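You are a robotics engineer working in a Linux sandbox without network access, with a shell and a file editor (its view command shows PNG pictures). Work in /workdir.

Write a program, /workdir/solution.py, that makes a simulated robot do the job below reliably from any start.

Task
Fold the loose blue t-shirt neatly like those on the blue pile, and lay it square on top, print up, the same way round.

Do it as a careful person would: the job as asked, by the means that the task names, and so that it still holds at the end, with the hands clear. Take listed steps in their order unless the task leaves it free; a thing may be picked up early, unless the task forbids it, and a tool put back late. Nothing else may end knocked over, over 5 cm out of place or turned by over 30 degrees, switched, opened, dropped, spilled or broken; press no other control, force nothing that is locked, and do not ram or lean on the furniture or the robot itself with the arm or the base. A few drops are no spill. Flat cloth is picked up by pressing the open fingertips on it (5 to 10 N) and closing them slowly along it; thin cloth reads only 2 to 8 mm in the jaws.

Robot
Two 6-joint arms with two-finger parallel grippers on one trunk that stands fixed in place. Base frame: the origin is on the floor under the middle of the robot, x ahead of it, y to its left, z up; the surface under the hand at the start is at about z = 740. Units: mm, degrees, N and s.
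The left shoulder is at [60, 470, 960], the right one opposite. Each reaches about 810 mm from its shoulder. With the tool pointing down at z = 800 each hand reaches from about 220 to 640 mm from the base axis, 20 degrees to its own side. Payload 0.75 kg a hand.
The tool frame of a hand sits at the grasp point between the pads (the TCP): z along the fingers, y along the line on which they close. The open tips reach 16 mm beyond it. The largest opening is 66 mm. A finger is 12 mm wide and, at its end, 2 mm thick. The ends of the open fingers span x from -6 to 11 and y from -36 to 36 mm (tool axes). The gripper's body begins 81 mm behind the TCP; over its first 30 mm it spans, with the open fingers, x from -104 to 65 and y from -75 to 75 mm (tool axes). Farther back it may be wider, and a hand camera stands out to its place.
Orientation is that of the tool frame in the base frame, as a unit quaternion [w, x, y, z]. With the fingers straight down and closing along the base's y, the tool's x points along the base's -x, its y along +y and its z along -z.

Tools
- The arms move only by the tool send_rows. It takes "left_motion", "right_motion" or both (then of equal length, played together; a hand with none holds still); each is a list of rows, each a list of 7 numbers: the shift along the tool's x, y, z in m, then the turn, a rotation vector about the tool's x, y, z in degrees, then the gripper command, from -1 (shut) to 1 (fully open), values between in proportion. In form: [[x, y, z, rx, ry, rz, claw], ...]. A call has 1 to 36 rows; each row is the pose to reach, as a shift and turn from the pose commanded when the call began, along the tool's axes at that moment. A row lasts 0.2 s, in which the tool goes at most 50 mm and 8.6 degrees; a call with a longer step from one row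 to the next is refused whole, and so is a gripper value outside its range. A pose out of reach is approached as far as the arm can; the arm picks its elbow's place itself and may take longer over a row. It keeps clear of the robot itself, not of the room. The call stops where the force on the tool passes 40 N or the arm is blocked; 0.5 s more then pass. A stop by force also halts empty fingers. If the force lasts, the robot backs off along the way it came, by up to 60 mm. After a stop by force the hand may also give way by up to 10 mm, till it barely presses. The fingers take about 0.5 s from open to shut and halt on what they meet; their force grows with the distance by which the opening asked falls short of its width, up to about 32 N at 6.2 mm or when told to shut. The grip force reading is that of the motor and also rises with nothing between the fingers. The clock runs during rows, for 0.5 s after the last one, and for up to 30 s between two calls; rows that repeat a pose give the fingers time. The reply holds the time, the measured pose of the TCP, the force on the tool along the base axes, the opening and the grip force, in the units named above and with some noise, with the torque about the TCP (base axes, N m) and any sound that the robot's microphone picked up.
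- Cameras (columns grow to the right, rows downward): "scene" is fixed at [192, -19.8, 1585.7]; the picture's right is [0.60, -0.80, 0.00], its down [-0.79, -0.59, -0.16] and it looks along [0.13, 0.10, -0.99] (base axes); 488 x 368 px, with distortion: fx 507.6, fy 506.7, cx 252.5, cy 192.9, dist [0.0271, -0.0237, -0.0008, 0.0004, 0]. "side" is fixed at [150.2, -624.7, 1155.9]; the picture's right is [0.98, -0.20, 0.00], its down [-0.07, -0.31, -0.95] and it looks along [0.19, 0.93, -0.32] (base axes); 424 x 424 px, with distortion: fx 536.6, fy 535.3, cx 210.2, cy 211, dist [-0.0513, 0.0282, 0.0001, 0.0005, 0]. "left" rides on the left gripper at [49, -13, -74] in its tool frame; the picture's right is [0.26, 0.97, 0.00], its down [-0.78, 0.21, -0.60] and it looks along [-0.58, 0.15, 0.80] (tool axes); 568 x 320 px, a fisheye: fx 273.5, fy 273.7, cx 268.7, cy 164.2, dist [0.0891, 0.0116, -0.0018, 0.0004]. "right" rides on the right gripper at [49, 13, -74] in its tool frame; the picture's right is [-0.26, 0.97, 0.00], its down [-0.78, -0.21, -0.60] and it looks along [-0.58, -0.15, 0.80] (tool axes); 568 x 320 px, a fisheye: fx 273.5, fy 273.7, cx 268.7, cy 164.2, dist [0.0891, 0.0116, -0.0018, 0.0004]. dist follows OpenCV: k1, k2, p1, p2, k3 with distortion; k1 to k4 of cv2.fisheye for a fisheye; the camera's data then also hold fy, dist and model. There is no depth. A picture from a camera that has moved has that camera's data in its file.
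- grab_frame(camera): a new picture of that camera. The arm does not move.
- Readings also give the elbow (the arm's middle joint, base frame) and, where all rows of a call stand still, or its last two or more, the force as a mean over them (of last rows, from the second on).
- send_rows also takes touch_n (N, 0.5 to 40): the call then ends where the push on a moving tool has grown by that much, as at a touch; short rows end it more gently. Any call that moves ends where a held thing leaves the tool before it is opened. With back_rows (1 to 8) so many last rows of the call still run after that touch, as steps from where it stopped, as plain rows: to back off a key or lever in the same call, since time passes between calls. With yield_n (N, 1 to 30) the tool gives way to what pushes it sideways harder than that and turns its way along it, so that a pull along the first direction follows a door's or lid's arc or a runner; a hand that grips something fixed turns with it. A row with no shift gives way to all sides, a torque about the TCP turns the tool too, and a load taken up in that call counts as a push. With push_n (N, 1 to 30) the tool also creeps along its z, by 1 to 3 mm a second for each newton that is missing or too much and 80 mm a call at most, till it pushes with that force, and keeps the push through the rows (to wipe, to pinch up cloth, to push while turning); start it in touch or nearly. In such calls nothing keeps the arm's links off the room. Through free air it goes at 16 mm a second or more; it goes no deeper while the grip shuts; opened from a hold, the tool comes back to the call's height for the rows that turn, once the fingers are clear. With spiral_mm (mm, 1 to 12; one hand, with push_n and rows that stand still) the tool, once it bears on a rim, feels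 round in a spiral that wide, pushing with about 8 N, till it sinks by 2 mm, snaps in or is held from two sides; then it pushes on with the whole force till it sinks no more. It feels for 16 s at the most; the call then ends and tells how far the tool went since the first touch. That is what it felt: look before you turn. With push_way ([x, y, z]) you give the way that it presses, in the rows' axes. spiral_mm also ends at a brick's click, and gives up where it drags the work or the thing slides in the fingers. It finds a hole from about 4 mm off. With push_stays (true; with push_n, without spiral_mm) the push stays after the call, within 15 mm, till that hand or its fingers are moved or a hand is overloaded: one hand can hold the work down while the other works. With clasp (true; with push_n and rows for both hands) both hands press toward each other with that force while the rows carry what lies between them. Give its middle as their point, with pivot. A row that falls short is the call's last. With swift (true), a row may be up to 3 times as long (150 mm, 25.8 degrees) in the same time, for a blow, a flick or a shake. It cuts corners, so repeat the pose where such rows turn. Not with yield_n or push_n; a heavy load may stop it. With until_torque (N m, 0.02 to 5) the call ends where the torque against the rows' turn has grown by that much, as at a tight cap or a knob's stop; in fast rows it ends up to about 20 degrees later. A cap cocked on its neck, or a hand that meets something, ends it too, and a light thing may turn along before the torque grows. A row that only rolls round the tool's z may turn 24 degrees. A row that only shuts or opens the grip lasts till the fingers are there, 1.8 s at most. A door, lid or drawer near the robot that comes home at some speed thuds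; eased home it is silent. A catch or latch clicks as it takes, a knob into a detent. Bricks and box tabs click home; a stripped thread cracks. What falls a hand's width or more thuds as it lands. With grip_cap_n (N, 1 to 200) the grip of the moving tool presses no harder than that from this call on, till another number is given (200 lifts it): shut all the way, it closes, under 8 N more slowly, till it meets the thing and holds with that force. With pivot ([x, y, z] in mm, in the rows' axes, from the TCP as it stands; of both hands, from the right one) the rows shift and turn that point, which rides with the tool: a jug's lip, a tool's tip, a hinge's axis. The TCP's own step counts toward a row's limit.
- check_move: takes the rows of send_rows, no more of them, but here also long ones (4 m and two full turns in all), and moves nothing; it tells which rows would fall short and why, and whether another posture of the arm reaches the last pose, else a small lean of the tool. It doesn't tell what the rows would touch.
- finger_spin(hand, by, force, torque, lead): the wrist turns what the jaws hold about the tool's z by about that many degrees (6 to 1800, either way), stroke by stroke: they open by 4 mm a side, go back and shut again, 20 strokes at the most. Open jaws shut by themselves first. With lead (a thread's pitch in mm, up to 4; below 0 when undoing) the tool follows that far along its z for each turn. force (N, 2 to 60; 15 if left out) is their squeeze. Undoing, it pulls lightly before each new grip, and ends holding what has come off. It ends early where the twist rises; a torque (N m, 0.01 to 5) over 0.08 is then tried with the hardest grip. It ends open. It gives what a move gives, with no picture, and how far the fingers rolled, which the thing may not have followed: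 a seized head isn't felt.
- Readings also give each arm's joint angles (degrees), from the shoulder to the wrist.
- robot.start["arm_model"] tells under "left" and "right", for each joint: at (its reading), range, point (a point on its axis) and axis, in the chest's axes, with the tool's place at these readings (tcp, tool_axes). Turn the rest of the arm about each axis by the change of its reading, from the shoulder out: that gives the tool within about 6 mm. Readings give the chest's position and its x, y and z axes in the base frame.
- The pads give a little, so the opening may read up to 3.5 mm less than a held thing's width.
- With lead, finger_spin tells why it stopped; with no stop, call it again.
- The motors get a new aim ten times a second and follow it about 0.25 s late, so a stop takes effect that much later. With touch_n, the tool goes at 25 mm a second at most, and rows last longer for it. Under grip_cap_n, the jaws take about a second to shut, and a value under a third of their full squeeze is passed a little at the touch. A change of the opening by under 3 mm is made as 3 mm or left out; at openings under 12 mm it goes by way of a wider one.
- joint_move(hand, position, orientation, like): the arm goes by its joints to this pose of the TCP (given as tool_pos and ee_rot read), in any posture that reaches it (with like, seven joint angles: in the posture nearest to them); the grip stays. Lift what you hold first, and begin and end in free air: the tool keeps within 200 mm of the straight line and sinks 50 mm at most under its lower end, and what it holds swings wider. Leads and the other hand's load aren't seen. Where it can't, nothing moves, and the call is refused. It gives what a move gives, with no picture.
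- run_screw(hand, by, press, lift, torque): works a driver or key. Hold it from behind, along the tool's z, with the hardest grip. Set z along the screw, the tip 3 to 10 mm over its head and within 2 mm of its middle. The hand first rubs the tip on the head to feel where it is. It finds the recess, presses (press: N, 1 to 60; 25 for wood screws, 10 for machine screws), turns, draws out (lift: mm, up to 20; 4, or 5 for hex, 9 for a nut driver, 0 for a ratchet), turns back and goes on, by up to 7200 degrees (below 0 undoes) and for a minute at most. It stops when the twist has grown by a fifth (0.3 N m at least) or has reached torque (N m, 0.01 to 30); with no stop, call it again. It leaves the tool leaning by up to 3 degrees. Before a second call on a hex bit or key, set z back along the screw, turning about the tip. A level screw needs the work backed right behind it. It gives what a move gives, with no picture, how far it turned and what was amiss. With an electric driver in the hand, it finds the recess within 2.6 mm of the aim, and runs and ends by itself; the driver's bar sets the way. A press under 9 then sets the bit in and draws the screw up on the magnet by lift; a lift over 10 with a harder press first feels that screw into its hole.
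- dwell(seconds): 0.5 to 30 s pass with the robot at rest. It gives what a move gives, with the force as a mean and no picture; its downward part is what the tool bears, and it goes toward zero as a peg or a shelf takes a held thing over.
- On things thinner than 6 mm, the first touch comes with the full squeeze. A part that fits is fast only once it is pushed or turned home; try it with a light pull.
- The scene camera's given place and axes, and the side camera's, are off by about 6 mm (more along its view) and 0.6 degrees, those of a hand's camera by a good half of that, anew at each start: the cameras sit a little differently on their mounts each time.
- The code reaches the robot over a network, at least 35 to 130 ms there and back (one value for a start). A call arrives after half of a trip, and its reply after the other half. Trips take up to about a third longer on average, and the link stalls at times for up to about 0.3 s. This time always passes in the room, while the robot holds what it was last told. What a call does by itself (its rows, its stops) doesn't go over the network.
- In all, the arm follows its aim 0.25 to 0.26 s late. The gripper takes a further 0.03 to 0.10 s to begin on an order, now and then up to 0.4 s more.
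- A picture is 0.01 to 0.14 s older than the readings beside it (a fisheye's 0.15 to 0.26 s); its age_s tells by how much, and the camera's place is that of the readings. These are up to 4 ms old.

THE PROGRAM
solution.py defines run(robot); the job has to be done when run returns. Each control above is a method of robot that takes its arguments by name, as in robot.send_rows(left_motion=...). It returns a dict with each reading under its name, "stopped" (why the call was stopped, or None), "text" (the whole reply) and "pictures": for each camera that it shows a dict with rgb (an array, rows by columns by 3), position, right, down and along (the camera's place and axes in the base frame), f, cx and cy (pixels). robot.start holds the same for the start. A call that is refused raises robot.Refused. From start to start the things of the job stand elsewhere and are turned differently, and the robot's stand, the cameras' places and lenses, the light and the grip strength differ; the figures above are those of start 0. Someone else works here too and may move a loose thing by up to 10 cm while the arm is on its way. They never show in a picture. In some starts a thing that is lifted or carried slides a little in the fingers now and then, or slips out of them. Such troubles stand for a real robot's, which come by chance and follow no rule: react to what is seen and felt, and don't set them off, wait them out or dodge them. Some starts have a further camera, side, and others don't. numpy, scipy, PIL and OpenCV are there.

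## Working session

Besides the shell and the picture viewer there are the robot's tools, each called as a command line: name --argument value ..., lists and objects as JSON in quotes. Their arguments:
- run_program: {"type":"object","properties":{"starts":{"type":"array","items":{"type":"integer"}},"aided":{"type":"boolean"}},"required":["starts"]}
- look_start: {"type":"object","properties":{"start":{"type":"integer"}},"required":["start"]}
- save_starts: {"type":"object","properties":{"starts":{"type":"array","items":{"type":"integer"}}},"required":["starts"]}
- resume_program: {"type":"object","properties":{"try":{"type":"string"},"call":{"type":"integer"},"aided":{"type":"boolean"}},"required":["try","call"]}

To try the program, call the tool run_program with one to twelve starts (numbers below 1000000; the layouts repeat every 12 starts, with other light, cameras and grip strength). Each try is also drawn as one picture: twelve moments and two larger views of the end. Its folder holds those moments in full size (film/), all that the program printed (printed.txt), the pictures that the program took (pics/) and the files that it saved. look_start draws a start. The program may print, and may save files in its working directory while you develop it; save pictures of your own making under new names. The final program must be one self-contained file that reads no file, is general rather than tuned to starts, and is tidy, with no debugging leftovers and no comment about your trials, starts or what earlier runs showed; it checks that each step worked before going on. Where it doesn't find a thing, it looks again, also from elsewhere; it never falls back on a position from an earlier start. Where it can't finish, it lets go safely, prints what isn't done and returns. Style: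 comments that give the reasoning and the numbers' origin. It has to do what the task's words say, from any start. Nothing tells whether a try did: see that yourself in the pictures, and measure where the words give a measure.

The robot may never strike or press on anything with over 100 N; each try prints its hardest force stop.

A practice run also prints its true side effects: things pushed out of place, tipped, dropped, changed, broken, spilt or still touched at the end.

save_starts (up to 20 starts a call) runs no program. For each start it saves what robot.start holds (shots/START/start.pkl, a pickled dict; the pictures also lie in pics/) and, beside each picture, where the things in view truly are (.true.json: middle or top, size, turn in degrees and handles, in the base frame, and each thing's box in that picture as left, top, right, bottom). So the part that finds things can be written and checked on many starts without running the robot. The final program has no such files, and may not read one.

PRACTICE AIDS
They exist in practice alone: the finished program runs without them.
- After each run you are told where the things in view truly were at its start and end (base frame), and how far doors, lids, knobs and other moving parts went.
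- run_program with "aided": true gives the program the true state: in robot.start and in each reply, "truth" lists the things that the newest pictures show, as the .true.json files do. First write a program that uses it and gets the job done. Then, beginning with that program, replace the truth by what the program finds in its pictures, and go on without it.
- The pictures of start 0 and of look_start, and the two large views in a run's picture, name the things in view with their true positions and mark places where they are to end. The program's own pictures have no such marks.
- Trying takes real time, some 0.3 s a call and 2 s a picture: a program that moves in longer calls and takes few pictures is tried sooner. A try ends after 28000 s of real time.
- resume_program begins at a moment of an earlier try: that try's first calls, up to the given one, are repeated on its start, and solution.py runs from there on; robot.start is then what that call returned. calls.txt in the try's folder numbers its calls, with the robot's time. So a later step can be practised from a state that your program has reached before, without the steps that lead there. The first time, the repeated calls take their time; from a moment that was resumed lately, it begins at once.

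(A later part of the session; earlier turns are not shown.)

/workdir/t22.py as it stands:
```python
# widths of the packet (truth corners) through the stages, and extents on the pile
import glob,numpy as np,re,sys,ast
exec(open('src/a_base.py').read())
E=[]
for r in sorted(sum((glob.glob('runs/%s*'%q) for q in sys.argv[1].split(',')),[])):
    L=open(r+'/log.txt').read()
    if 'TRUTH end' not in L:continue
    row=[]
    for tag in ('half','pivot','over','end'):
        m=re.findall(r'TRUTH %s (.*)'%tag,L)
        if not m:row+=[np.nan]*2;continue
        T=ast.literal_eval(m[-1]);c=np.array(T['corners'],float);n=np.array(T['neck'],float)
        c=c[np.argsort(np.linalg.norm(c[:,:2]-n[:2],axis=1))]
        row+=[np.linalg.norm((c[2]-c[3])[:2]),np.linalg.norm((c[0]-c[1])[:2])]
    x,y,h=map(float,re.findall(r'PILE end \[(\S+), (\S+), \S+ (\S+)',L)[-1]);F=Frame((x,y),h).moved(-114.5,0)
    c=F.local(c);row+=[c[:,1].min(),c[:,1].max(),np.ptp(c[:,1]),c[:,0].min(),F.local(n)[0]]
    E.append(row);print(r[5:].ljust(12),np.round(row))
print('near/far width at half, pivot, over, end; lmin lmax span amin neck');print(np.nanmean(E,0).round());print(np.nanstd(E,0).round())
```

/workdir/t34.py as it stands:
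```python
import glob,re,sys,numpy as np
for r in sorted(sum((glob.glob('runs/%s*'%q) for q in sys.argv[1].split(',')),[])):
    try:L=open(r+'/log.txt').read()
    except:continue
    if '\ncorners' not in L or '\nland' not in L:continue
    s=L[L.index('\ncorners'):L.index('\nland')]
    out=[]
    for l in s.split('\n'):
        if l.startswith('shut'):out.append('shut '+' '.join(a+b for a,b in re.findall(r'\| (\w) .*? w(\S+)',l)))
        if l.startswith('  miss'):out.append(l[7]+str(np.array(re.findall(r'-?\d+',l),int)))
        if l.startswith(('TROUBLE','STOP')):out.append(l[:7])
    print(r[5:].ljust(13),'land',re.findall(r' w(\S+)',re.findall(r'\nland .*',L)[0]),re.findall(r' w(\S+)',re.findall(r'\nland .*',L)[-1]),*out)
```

run_program --starts '[192,193,194,195,196,197,198,199,200,201,202,203]' --aided true

```text
start 192: the program ran to its end; ended at 206 s after 142 calls; force stops 0; side effects: none; picture: runs/097_start192/film.png
truly, at the start (base frame, mm): blue t-shirt middle [457.0, -1.0, 742.0], its own corners (two of the hem, then the upper outer ends) [[304.0, -242.0, 742.0], [180.0, 67.0, 742.0], [469.0, 276.0, 743.0], [657.0, -192.0, 743.0]], the middle of its top edge [645.0, 75.0, 742.0], 100% lying open; folded blue t-shirt middle [363.0, 419.0, 792.0], turned -88.0 degrees; folded blue t-shirt middle [376.0, 420.0, 771.0], turned -87.0 degrees; folded blue t-shirt middle [369.0, 423.0, 750.0], turned -90.0 degrees
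truly, at the end (base frame, mm): blue t-shirt middle [355.0, 420.0, 816.0], its own corners (two of the hem, then the upper outer ends) [[449.0, 494.0, 809.0], [437.0, 341.0, 807.0], [378.0, 430.0, 807.0], [336.0, 443.0, 809.0]], the middle of its top edge [464.0, 420.0, 806.0], 27% lying open; folded blue t-shirt middle [363.0, 419.0, 792.0], turned -88.0 degrees; folded blue t-shirt middle [376.0, 420.0, 771.0], turned -87.0 degrees; folded blue t-shirt middle [369.0, 423.0, 750.0], turned -90.0 degrees

start 193: the program ran to its end; ended at 192 s after 141 calls; force stops 0; side effects: none; picture: runs/097_start193/film.png
truly, at the start (base frame, mm): blue t-shirt middle [432.0, 64.0, 742.0], its own corners (two of the hem, then the upper outer ends) [[191.0, -89.0, 742.0], [211.0, 244.0, 742.0], [562.0, 309.0, 743.0], [532.0, -195.0, 743.0]], the middle of its top edge [635.0, 52.0, 742.0], 100% lying open
truly, at the end (base frame, mm): blue t-shirt middle [381.0, 532.0, 816.0], its own corners (two of the hem, then the upper outer ends) [[487.0, 567.0, 812.0], [441.0, 425.0, 807.0], [397.0, 506.0, 818.0], [380.0, 509.0, 807.0]], the middle of its top edge [481.0, 494.0, 805.0], 28% lying open; folded blue t-shirt middle [373.0, 536.0, 792.0], turned -116.0 degrees; folded blue t-shirt middle [379.0, 533.0, 771.0], turned -115.0 degrees; folded blue t-shirt middle [376.0, 541.0, 750.0], turned -117.0 degrees

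start 194: the program ran to its end; ended at 199 s after 142 calls; force stops 0; side effects: none; picture: runs/097_start194/film.png
truly, at the start (base frame, mm): blue t-shirt middle [458.0, 92.0, 742.0], its own corners (two of the hem, then the upper outer ends) [[243.0, -95.0, 742.0], [212.0, 236.0, 742.0], [549.0, 354.0, 743.0], [596.0, -148.0, 743.0]], the middle of its top edge [660.0, 111.0, 742.0], 100% lying open; folded blue t-shirt middle [398.0, 500.0, 792.0], turned -115.0 degrees; folded blue t-shirt middle [405.0, 496.0, 771.0], turned -113.0 degrees; folded blue t-shirt middle [401.0, 505.0, 750.0], turned -116.0 degrees
truly, at the end (base frame, mm): blue t-shirt middle [404.0, 502.0, 816.0], its own corners (two of the hem, then the upper outer ends) [[510.0, 520.0, 813.0], [462.0, 395.0, 808.0], [445.0, 516.0, 812.0], [418.0, 482.0, 807.0]], the middle of its top edge [496.0, 454.0, 805.0], 26% lying open; folded blue t-shirt middle [398.0, 500.0, 792.0], turned -114.0 degrees; folded blue t-shirt middle [405.0, 496.0, 771.0], turned -113.0 degrees; folded blue t-shirt middle [401.0, 505.0, 750.0], turned -116.0 degrees

start 195: the program ran to its end; ended at 194 s after 137 calls; force stops 0; side effects: none; picture: runs/097_start195/film.png
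truly, at the start (base frame, mm): blue t-shirt middle [438.0, 28.0, 742.0], its own corners (two of the hem, then the upper outer ends) [[197.0, -123.0, 742.0], [218.0, 209.0, 742.0], [569.0, 273.0, 743.0], [537.0, -231.0, 743.0]], the middle of its top edge [641.0, 16.0, 742.0], 100% lying open; folded blue t-shirt middle [375.0, 505.0, 792.0], turned -114.0 degrees
truly, at the end (base frame, mm): blue t-shirt middle [361.0, 507.0, 816.0], its own corners (two of the hem, then the upper outer ends) [[468.0, 541.0, 808.0], [416.0, 406.0, 808.0], [388.0, 527.0, 811.0], [358.0, 516.0, 807.0]], the middle of its top edge [461.0, 455.0, 804.0], 26% lying open; folded blue t-shirt middle [377.0, 504.0, 792.0], turned -114.0 degrees; folded blue t-shirt middle [383.0, 501.0, 771.0], turned -113.0 degrees; folded blue t-shirt middle [379.0, 510.0, 750.0], turned -116.0 degrees

start 196: the program ran to its end; ended at 214 s after 154 calls; force stops 1, the hardest at 42 N; side effects: none; picture: runs/097_start196/film.png
truly, at the start (base frame, mm): blue t-shirt middle [451.0, 41.0, 742.0], its own corners (two of the hem, then the upper outer ends) [[212.0, -115.0, 742.0], [228.0, 218.0, 742.0], [578.0, 287.0, 743.0], [554.0, -217.0, 743.0]], the middle of its top edge [654.0, 31.0, 742.0], 100% lying open; folded blue t-shirt middle [339.0, 468.0, 792.0], turned -106.0 degrees; folded blue t-shirt middle [347.0, 460.0, 771.0], turned -105.0 degrees; folded blue t-shirt middle [342.0, 469.0, 750.0], turned -108.0 degrees
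truly, at the end (base frame, mm): blue t-shirt middle [335.0, 467.0, 815.0], its own corners (two of the hem, then the upper outer ends) [[446.0, 509.0, 809.0], [398.0, 375.0, 808.0], [391.0, 498.0, 823.0], [355.0, 457.0, 807.0]], the middle of its top edge [431.0, 415.0, 806.0], 27% lying open; folded blue t-shirt middle [340.0, 468.0, 792.0], turned -106.0 degrees; folded blue t-shirt middle [347.0, 460.0, 771.0], turned -105.0 degrees; folded blue t-shirt middle [342.0, 469.0, 750.0], turned -108.0 degrees

start 197: the program ran to its end; ended at 201 s after 147 calls; force stops 0; side effects: none; picture: runs/097_start197/film.png
truly, at the start (base frame, mm): blue t-shirt middle [446.0, -66.0, 742.0], its own corners (two of the hem, then the upper outer ends) [[228.0, -250.0, 742.0], [202.0, 82.0, 742.0], [541.0, 194.0, 743.0], [580.0, -308.0, 743.0]], the middle of its top edge [648.0, -50.0, 742.0], 100% lying open; folded blue t-shirt middle [395.0, 393.0, 792.0], turned -90.0 degrees; folded blue t-shirt middle [407.0, 392.0, 771.0], turned -89.0 degrees; folded blue t-shirt middle [399.0, 396.0, 750.0], turned -92.0 degrees
truly, at the end (base frame, mm): blue t-shirt middle [396.0, 395.0, 815.0], its own corners (two of the hem, then the upper outer ends) [[474.0, 489.0, 807.0], [489.0, 328.0, 809.0], [464.0, 394.0, 809.0], [442.0, 362.0, 815.0]], the middle of its top edge [506.0, 411.0, 804.0], 29% lying open; folded blue t-shirt middle [395.0, 393.0, 792.0], turned -90.0 degrees; folded blue t-shirt middle [408.0, 392.0, 771.0], turned -89.0 degrees; folded blue t-shirt middle [399.0, 396.0, 750.0], turned -92.0 degrees

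start 198: the program ran to its end; ended at 197 s after 137 calls; force stops 0; side effects: none; picture: runs/097_start198/film.png
truly, at the start (base frame, mm): blue t-shirt middle [444.0, -66.0, 742.0], its own corners (two of the hem, then the upper outer ends) [[216.0, -238.0, 742.0], [209.0, 95.0, 742.0], [553.0, 189.0, 743.0], [565.0, -316.0, 743.0]], the middle of its top edge [647.0, -62.0, 742.0], 100% lying open
truly, at the end (base frame, mm): blue t-shirt middle [395.0, 494.0, 815.0], its own corners (two of the hem, then the upper outer ends) [[462.0, 596.0, 809.0], [503.0, 455.0, 808.0], [433.0, 537.0, 807.0], [442.0, 470.0, 813.0]], the middle of its top edge [498.0, 525.0, 809.0], 26% lying open; folded blue t-shirt middle [399.0, 495.0, 792.0], turned -70.0 degrees; folded blue t-shirt middle [409.0, 496.0, 771.0], turned -69.0 degrees; folded blue t-shirt middle [402.0, 501.0, 750.0], turned -72.0 degrees

start 199: the program ran to its end; ended at 198 s after 131 calls; force stops 0; side effects: none; picture: runs/097_start199/film.png
truly, at the start (base frame, mm): blue t-shirt middle [430.0, 40.0, 742.0], its own corners (two of the hem, then the upper outer ends) [[189.0, -111.0, 742.0], [210.0, 221.0, 742.0], [561.0, 285.0, 743.0], [528.0, -219.0, 743.0]], the middle of its top edge [633.0, 28.0, 742.0], 100% lying open; folded blue t-shirt middle [377.0, 409.0, 792.0], turned -80.0 degrees; folded blue t-shirt middle [389.0, 415.0, 771.0], turned -79.0 degrees; folded blue t-shirt middle [382.0, 419.0, 750.0], turned -82.0 degrees
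truly, at the end (base frame, mm): blue t-shirt middle [365.0, 408.0, 815.0], its own corners (two of the hem, then the upper outer ends) [[446.0, 491.0, 808.0], [481.0, 351.0, 809.0], [371.0, 416.0, 812.0], [384.0, 382.0, 807.0]], the middle of its top edge [470.0, 413.0, 810.0], 27% lying open; folded blue t-shirt middle [377.0, 409.0, 792.0], turned -80.0 degrees; folded blue t-shirt middle [389.0, 415.0, 771.0], turned -79.0 degrees; folded blue t-shirt middle [382.0, 419.0, 750.0], turned -82.0 degrees

start 200: the program ran to its end; ended at 186 s after 125 calls; force stops 0; side effects: none; picture: runs/097_start200/film.png
truly, at the start (base frame, mm): blue t-shirt middle [428.0, -39.0, 742.0], its own corners (two of the hem, then the upper outer ends) [[205.0, -217.0, 742.0], [188.0, 115.0, 742.0], [530.0, 219.0, 743.0], [556.0, -285.0, 743.0]], the middle of its top edge [631.0, -28.0, 742.0], 100% lying open; folded blue t-shirt middle [408.0, 385.0, 792.0], turned -69.0 degrees; folded blue t-shirt middle [419.0, 384.0, 771.0], turned -67.0 degrees; folded blue t-shirt middle [412.0, 388.0, 750.0], turned -70.0 degrees
truly, at the end (base frame, mm): blue t-shirt middle [408.0, 387.0, 816.0], its own corners (two of the hem, then the upper outer ends) [[466.0, 498.0, 807.0], [514.0, 353.0, 807.0], [416.0, 400.0, 807.0], [442.0, 366.0, 817.0]], the middle of its top edge [512.0, 419.0, 810.0], 27% lying open; folded blue t-shirt middle [409.0, 385.0, 792.0], turned -68.0 degrees; folded blue t-shirt middle [419.0, 384.0, 771.0], turned -67.0 degrees; folded blue t-shirt middle [412.0, 388.0, 750.0], turned -70.0 degrees

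start 201: the program ran to its end; ended at 204 s after 136 calls; force stops 0; side effects: none; picture: runs/097_start201/film.png
truly, at the start (base frame, mm): blue t-shirt middle [451.0, 53.0, 742.0], its own corners (two of the hem, then the upper outer ends) [[223.0, -119.0, 742.0], [216.0, 214.0, 742.0], [560.0, 308.0, 743.0], [572.0, -197.0, 742.0]], the middle of its top edge [654.0, 58.0, 742.0], 100% lying open; folded blue t-shirt middle [388.0, 442.0, 792.0], turned -78.0 degrees; folded blue t-shirt middle [400.0, 447.0, 771.0], turned -77.0 degrees; folded blue t-shirt middle [393.0, 452.0, 750.0], turned -80.0 degrees
truly, at the end (base frame, mm): blue t-shirt middle [380.0, 439.0, 816.0], its own corners (two of the hem, then the upper outer ends) [[461.0, 514.0, 809.0], [485.0, 376.0, 808.0], [408.0, 488.0, 819.0], [386.0, 435.0, 807.0]], the middle of its top edge [486.0, 457.0, 808.0], 26% lying open; folded blue t-shirt middle [389.0, 442.0, 792.0], turned -78.0 degrees; folded blue t-shirt middle [400.0, 448.0, 771.0], turned -77.0 degrees; folded blue t-shirt middle [393.0, 452.0, 750.0], turned -80.0 degrees

start 202: the program ran to its end; ended at 207 s after 148 calls; force stops 0; side effects: none; picture: runs/097_start202/film.png
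truly, at the start (base frame, mm): blue t-shirt middle [460.0, 68.0, 742.0], its own corners (two of the hem, then the upper outer ends) [[231.0, -102.0, 742.0], [226.0, 231.0, 742.0], [569.0, 321.0, 742.0], [579.0, -183.0, 743.0]], the middle of its top edge [663.0, 71.0, 742.0], 100% lying open; folded blue t-shirt middle [371.0, 412.0, 792.0], turned -70.0 degrees; folded blue t-shirt middle [382.0, 411.0, 771.0], turned -68.0 degrees; folded blue t-shirt middle [374.0, 416.0, 750.0], turned -71.0 degrees
truly, at the end (base frame, mm): blue t-shirt middle [359.0, 407.0, 815.0], its own corners (two of the hem, then the upper outer ends) [[423.0, 498.0, 808.0], [476.0, 376.0, 809.0], [378.0, 434.0, 821.0], [387.0, 398.0, 807.0]], the middle of its top edge [461.0, 446.0, 809.0], 27% lying open; folded blue t-shirt middle [374.0, 411.0, 792.0], turned -69.0 degrees; folded blue t-shirt middle [383.0, 411.0, 771.0], turned -68.0 degrees; folded blue t-shirt middle [375.0, 416.0, 750.0], turned -71.0 degrees

start 203: the program ran to its end; ended at 212 s after 149 calls; force stops 1, the hardest at 40 N; side effects: none; picture: runs/097_start203/film.png
truly, at the start (base frame, mm): blue t-shirt middle [437.0, 20.0, 742.0], its own corners (two of the hem, then the upper outer ends) [[199.0, -137.0, 742.0], [213.0, 196.0, 742.0], [563.0, 267.0, 743.0], [541.0, -237.0, 743.0]], the middle of its top edge [640.0, 11.0, 742.0], 100% lying open; folded blue t-shirt middle [344.0, 496.0, 792.0], turned -64.0 degrees
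truly, at the end (base frame, mm): blue t-shirt middle [344.0, 501.0, 817.0], its own corners (two of the hem, then the upper outer ends) [[410.0, 564.0, 815.0], [455.0, 480.0, 808.0], [356.0, 540.0, 820.0], [331.0, 503.0, 814.0]], the middle of its top edge [443.0, 552.0, 803.0], 26% lying open; folded blue t-shirt middle [345.0, 497.0, 792.0], turned -64.0 degrees; folded blue t-shirt middle [354.0, 495.0, 771.0], turned -63.0 degrees; folded blue t-shirt middle [346.0, 497.0, 750.0], turned -66.0 degrees
```

```bash
cd /workdir; python t34.py 097; python t21.py 097 | grep -o "^097_start[0-9]*\|drag.*\|^\[.*" | paste - -; python t22.py 097 2>/dev/null| tail -2;  python t30.py 097; python t31.py | tail -22 | head -19; python z4.py 097
```

```text
097_start192  land ['2.5', '3.5'] ['2.5', '3.5'] l[-7  0] r[1 0] shut l3.0 r3.5
097_start193  land ['3.3', '2.6'] ['3.3', '2.6'] l[ 3 -4] r[-8 -2] shut l3.6 r3.3
097_start194  land ['3.1', '3.1'] ['3.1', '3.1'] l[-2 -7] r[6 7] shut l3.1 r3.4
097_start195  land ['3.2', '2.8'] ['3.2', '2.8'] l[ 5 -2] r[ 2 -1] shut l3.4 r2.9
097_start196  land ['3.0', '3.2'] ['3.0', '3.2'] l[3 0] r[7 5] shut l3.0 r3.6
097_start197  land ['3.5', '3.1'] ['3.5', '3.0'] l[11 -7] r[-5  1] shut l3.7 r3.5
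097_start198  land ['2.9', '2.2'] ['2.9', '2.2'] l[-9  2] r[-3  5] shut l3.0 r2.9
097_start199  land ['2.5', '3.1'] ['2.5', '3.1'] l[-9  4] r[-1 -2] shut l2.5 r3.2
097_start200  land ['3.0', '1.8'] ['3.0', '1.8'] l[ 6 -7] r[-3  0] shut l3.3 r2.4
097_start201  land ['3.0', '2.9'] ['3.0', '2.9'] l[-6  6] r[9 6] shut l3.2 r3.0
097_start202  land ['3.1', '2.8'] ['3.1', '2.8'] l[ 6 -3] r[3 7] shut l3.4 r3.1
097_start203  land ['2.7', '3.8'] ['2.7', '3.8'] l[-6  7] r[0 1] shut l2.7 r4.3
097_start192	drag [0. 0. 0.] corners l [-82.  79. -96.  92.] top 844
097_start193	drag [1. 0. 0.] corners l [ -82.   82. -106.   92.] top 842
097_start194	drag [0. 0. 1.] corners l [-82.  84. -85.  96.] top 846
097_start195	drag [ 2. -1.  0.] corners l [-83.  68. -88.  95.] top 843
097_start196	drag [1. 0. 0.] corners l [ -77.   87. -111.   86.] top 842
097_start197	drag [0. 0. 0.] corners l [ -84.   81. -107.  113.] top 840
097_start198	drag [1. 0. 0.] corners l [-82.  81. -97.  95.] top 847
097_start199	drag [0. 0. 0.] corners l [-87.  89. -97. 100.] top 847
097_start200	drag [1. 0. 1.] corners l [-74.  80. -89.  99.] top 846
097_start201	drag [1. 0. 0.] corners l [ -84.   84. -102.   82.] top 841
097_start202	drag [ 3. -1.  1.] corners l [ -84.   78. -102.   98.] top 843
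097_start203	drag [1. 1. 0.] corners l [-92.  73. -87.  93.] top 847
[ 11.4  -1.1 206.6  -1.2] [7.7 3.8 7.2 5.7]	
[174. 177.  nan  nan 172. 183. 164. 193. -98.  95. 193.   7. 218.]
[ 5.  8. nan nan  6. 16.  6. 11.  8.  7. 10.  7.  7.]
12
--- cleaner target
[13.   5.5 11.8  7.5]
t1~cor 12 [11.99  0.78] sd 5.5 -> 4.6
t1~tips-hemS 9 [7.72 0.74] sd 5.6 -> 3.9
t1~tips,hemS,cor 9 [ 7.17  0.87 -0.69 -0.07] sd 5.6 -> 3.9
tH~tips,hemS,cor 9 [ 5.51  0.93 -1.43 -0.45] sd 7.4 -> 5.5
tH~t1,cor 12 [-4.56  1.27 -0.12] sd 7.5 -> 3.3
-14.0 179.0 172.0 097_start203
-14.0 200.0 168.4 097_start202
-10.0 184.0 172.0 097_start201
0.0 188.0 167.0 097_start192
2.0 184.0 166.6 097_start195
3.0 181.0 167.0 097_start194
3.0 196.0 169.2 097_start196
4.0 197.0 171.4 097_start193
5.0 221.0 166.6 097_start197
10.0 192.0 171.4 097_start198
10.0 197.0 176.2 097_start199
16.0 188.0 171.6 097_start200
097_start192 w ['4.8', '3.8', '4.0', '3.8'] lies [[50, -1, -2], [36, -1, -1], [-2, -3, -1]] print ['0.9', '0.73', '0.71'] top ['844'] []
097_start193 w ['4.0', '3.3', '3.0', '3.0'] lies [[46, 9, -8], [40, 4, -7], [10, -1, -4]] print ['0.84', '0.74', '0.65'] top ['842'] []
097_start194 w ['3.6', '3.4', '3.6', '3.6'] lies [[43, -7, 1], [40, -8, 1], [8, -4, 1]] print ['0.82', '0.68', '0.59'] top ['846'] []
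097_start195 w ['3.8', '3.6', '4.1', '3.6'] lies [[57, 2, 0], [36, -3, 0], [-2, -9, 1]] print ['1.01', '0.76', '0.69'] top ['843'] []
097_start196 w ['4.0', '3.8', '3.2', '3.0'] lies [[54, -3, 1], [33, -8, 0], [2, 1, -4]] print ['0.92', '0.9', '0.81'] top ['842'] ['STOPPED', 'STOP']
097_start197 w ['4.9', '4.6', '3.6', '3.4'] lies [[64, 1, -8], [32, -3, -3], [4, 2, -2]] print ['0.95', '0.78', '0.84'] top ['840'] []
097_start198 w ['3.9', '3.4', '3.8', '3.4'] lies [[52, 0, 3], [31, 2, 1], [0, 0, -2]] print ['0.9', '0.75', '0.65'] top ['847'] []
097_start199 w ['3.6', '3.4', '3.8', '3.4'] lies [[52, 3, -1], [33, -2, 0], [-2, -2, -1]] print ['0.9', '0.68', '0.68'] top ['847'] []
097_start200 w ['3.9', '3.6'] lies [[26, 2, -1], [4, 0, -1]] print ['0.87', '0.68'] top ['846'] []
097_start201 w ['3.5', '3.4', '4.5', '4.3'] lies [[62, 2, 0], [25, 0, 3], [-2, 1, 0]] print ['0.96', '0.91', '0.89'] top ['841'] []
097_start202 w ['3.7', '3.4', '4.0', '3.7'] lies [[63, 4, 1], [29, 0, 1], [-1, -5, 1]] print ['0.92', '0.79', '0.78'] top ['843'] []
097_start203 w ['4.1', '4.3', '4.3', '4.1'] lies [[63, -4, 2], [33, -3, 3], [12, -6, 3]] print ['0.94', '0.81', '0.75'] top ['847'] ['STOPPED', 'STOP']
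```

View /workdir/m1.png

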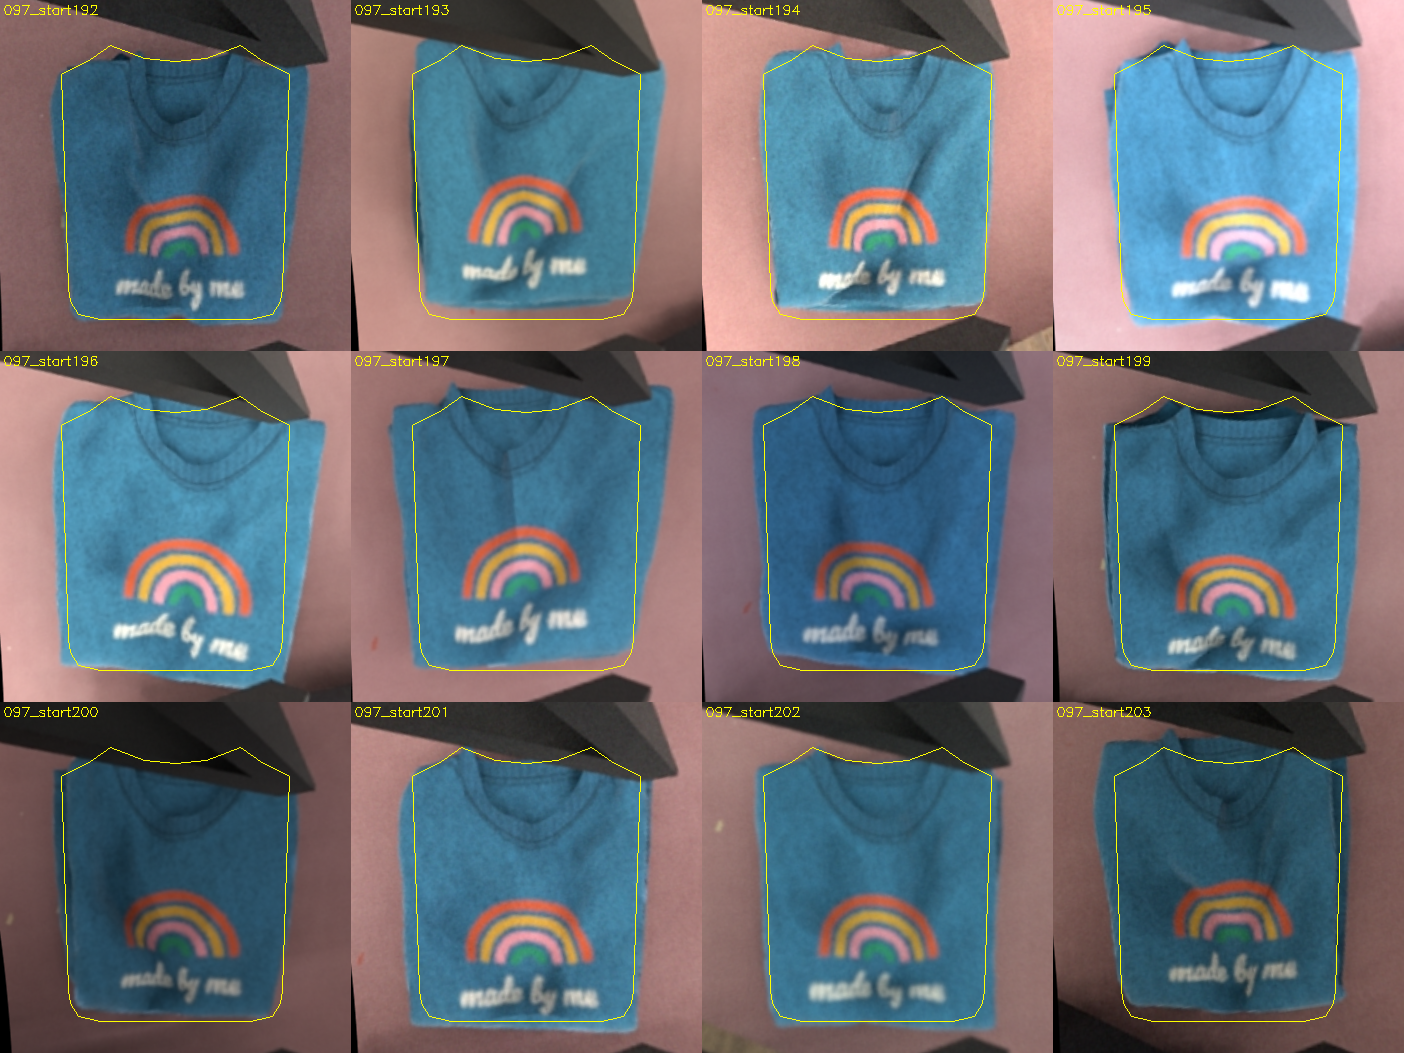

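```bash
cd /workdir; ls; ls runs | tail -30; grep -n -B6 -A6 "STOPPED" runs/097_start196/log.txt | cut -c1-220; echo ------; grep -n -B6 -A6 "STOPPED" runs/097_start203/log.txt | cut -c1-220
```

```text
an2.py
an3.py
an4.py
an5.py
an6.py
an7.py
cks.txt
cv.py
dev
e2.py
e3.py
e4.py
e5.py
e6.py
e7.py
ed.py
ev.py
ex.sh
f1.py
geo.py
h2.py
h3.py
h4.py
hl.py
hv.py
k1.py
lg.sh
m.png
m087.png
m1.png
m2.png
mk.py
mm.py
mont.py
ms.py
nv.py
ov.py
pics
pv.py
rk.py
rs.py
runs
s2.sh
shots
sm.sh
solution.py
sq.py
src
start0
t1.py
t10.py
t11.py
t12.py
t13.py
t14.py
t15.py
t16.py
t17.py
t18.py
t19.py
t2.py
t20.py
t21.py
t22.py
t23.py
t24.py
t25.py
t26.py
t27.py
t28.py
t29.py
t3.py
t30.py
t31.py
t32.py
t33.py
t34.py
t35.py
t36.py
t4.py
t5.py
t6.py
t7.py
t8.py
t9.py
tm.py
tr.py
tr.txt
tv.py
tv2.py
v1.py
v2.py
v3.py
v4.py
var.sh
z1.py
z2.py
z3.py
z4.py
zv.py
091_start178
091_start179
092_start163
093_start167
094_start163
095_start167
096_start180
096_start181
096_start182
096_start183
096_start184
096_start185
096_start186
096_start187
096_start188
096_start189
096_start190
096_start191
097_start192
097_start193
097_start194
097_start195
097_start196
097_start197
097_start198
097_start199
097_start200
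097_start201
097_start202
097_start203
181-   press [('l', 0.23, np.float64(802.4), np.float64(1.2), 8.9)]
182-   press [('l', 0.23, np.float64(801.9), np.float64(1.5), 5.2)]
183-   press [('l', 0.23, np.float64(801.0), np.float64(2.1), 10.7)]
184-   press [('l', 0.23, np.float64(800.5), np.float64(2.4), 13.3)]
185-down t 194.5 | l [266. 489. 798.] e[ 3. -3.  2.] F[-1. -0. 13.] w43.9
186-  miss left [-0.  1.]
187:STOPPED stopped in row 2 (left hand): the force on the tool passed its limit at 42 N (the readings are from after the stop); the commanded pose is now the measured one time_s: 195.9 ; left_tool_pos: [284.5, 485.1, 81
188-STOP in shut
189-  look left [-6.  1.] -2 0.95 lag [ 3. -0.  3.] tilt 0.0 az 90.0 rise -7
190-   press [('l', 0.23, np.float64(802.1), np.float64(3.2), 20.6)]
191-down t 200.9 | l [259. 488. 799.] e[3. 1. 3.] F[-2. -1. 21.] w44.1
192-  miss left [ 2. -1.]
193-shut t 203.6 | l [277. 484. 803.] e[2. 1. 2.] F[-3. -1.  9.] w3.2
------
170-   press [('l', 0.23, np.float64(806.8), np.float64(3.0), 5.4)]
171-   press [('l', 0.23, np.float64(806.0), np.float64(3.7), 5.4)]
172-   press [('l', 0.23, np.float64(804.9), np.float64(4.1), 11.0)]
173-   press [('l', 0.23, np.float64(804.5), np.float64(4.6), 14.3)]
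174-down t 190.2 | l [279. 461. 800.] e[ 3. -3.  5.] F[-1.  1. 14.] w43.5
175-  miss left [-0.  0.]
176:STOPPED stopped in row 2 (left hand): the force on the tool passed its limit at 40 N (the readings are from after the stop); the commanded pose is now the measured one time_s: 191.8 ; left_tool_pos: [290.6, 464.1, 82
177-STOP in shut
178-  look left [-1. -0.] -4 0.94 lag [-1. -0.  2.] tilt 0.0 az 90.0 rise -3
179-   press [('l', 0.23, np.float64(805.6), np.float64(2.7), 6.0)]
180-   press [('l', 0.23, np.float64(804.4), np.float64(3.1), 12.3)]
181-   press [('l', 0.23, np.float64(803.9), np.float64(3.4), 16.7)]
182-down t 197.6 | l [280. 459. 800.] e[ 2. -0.  3.] F[-5. -1. 17.] w43.7
```

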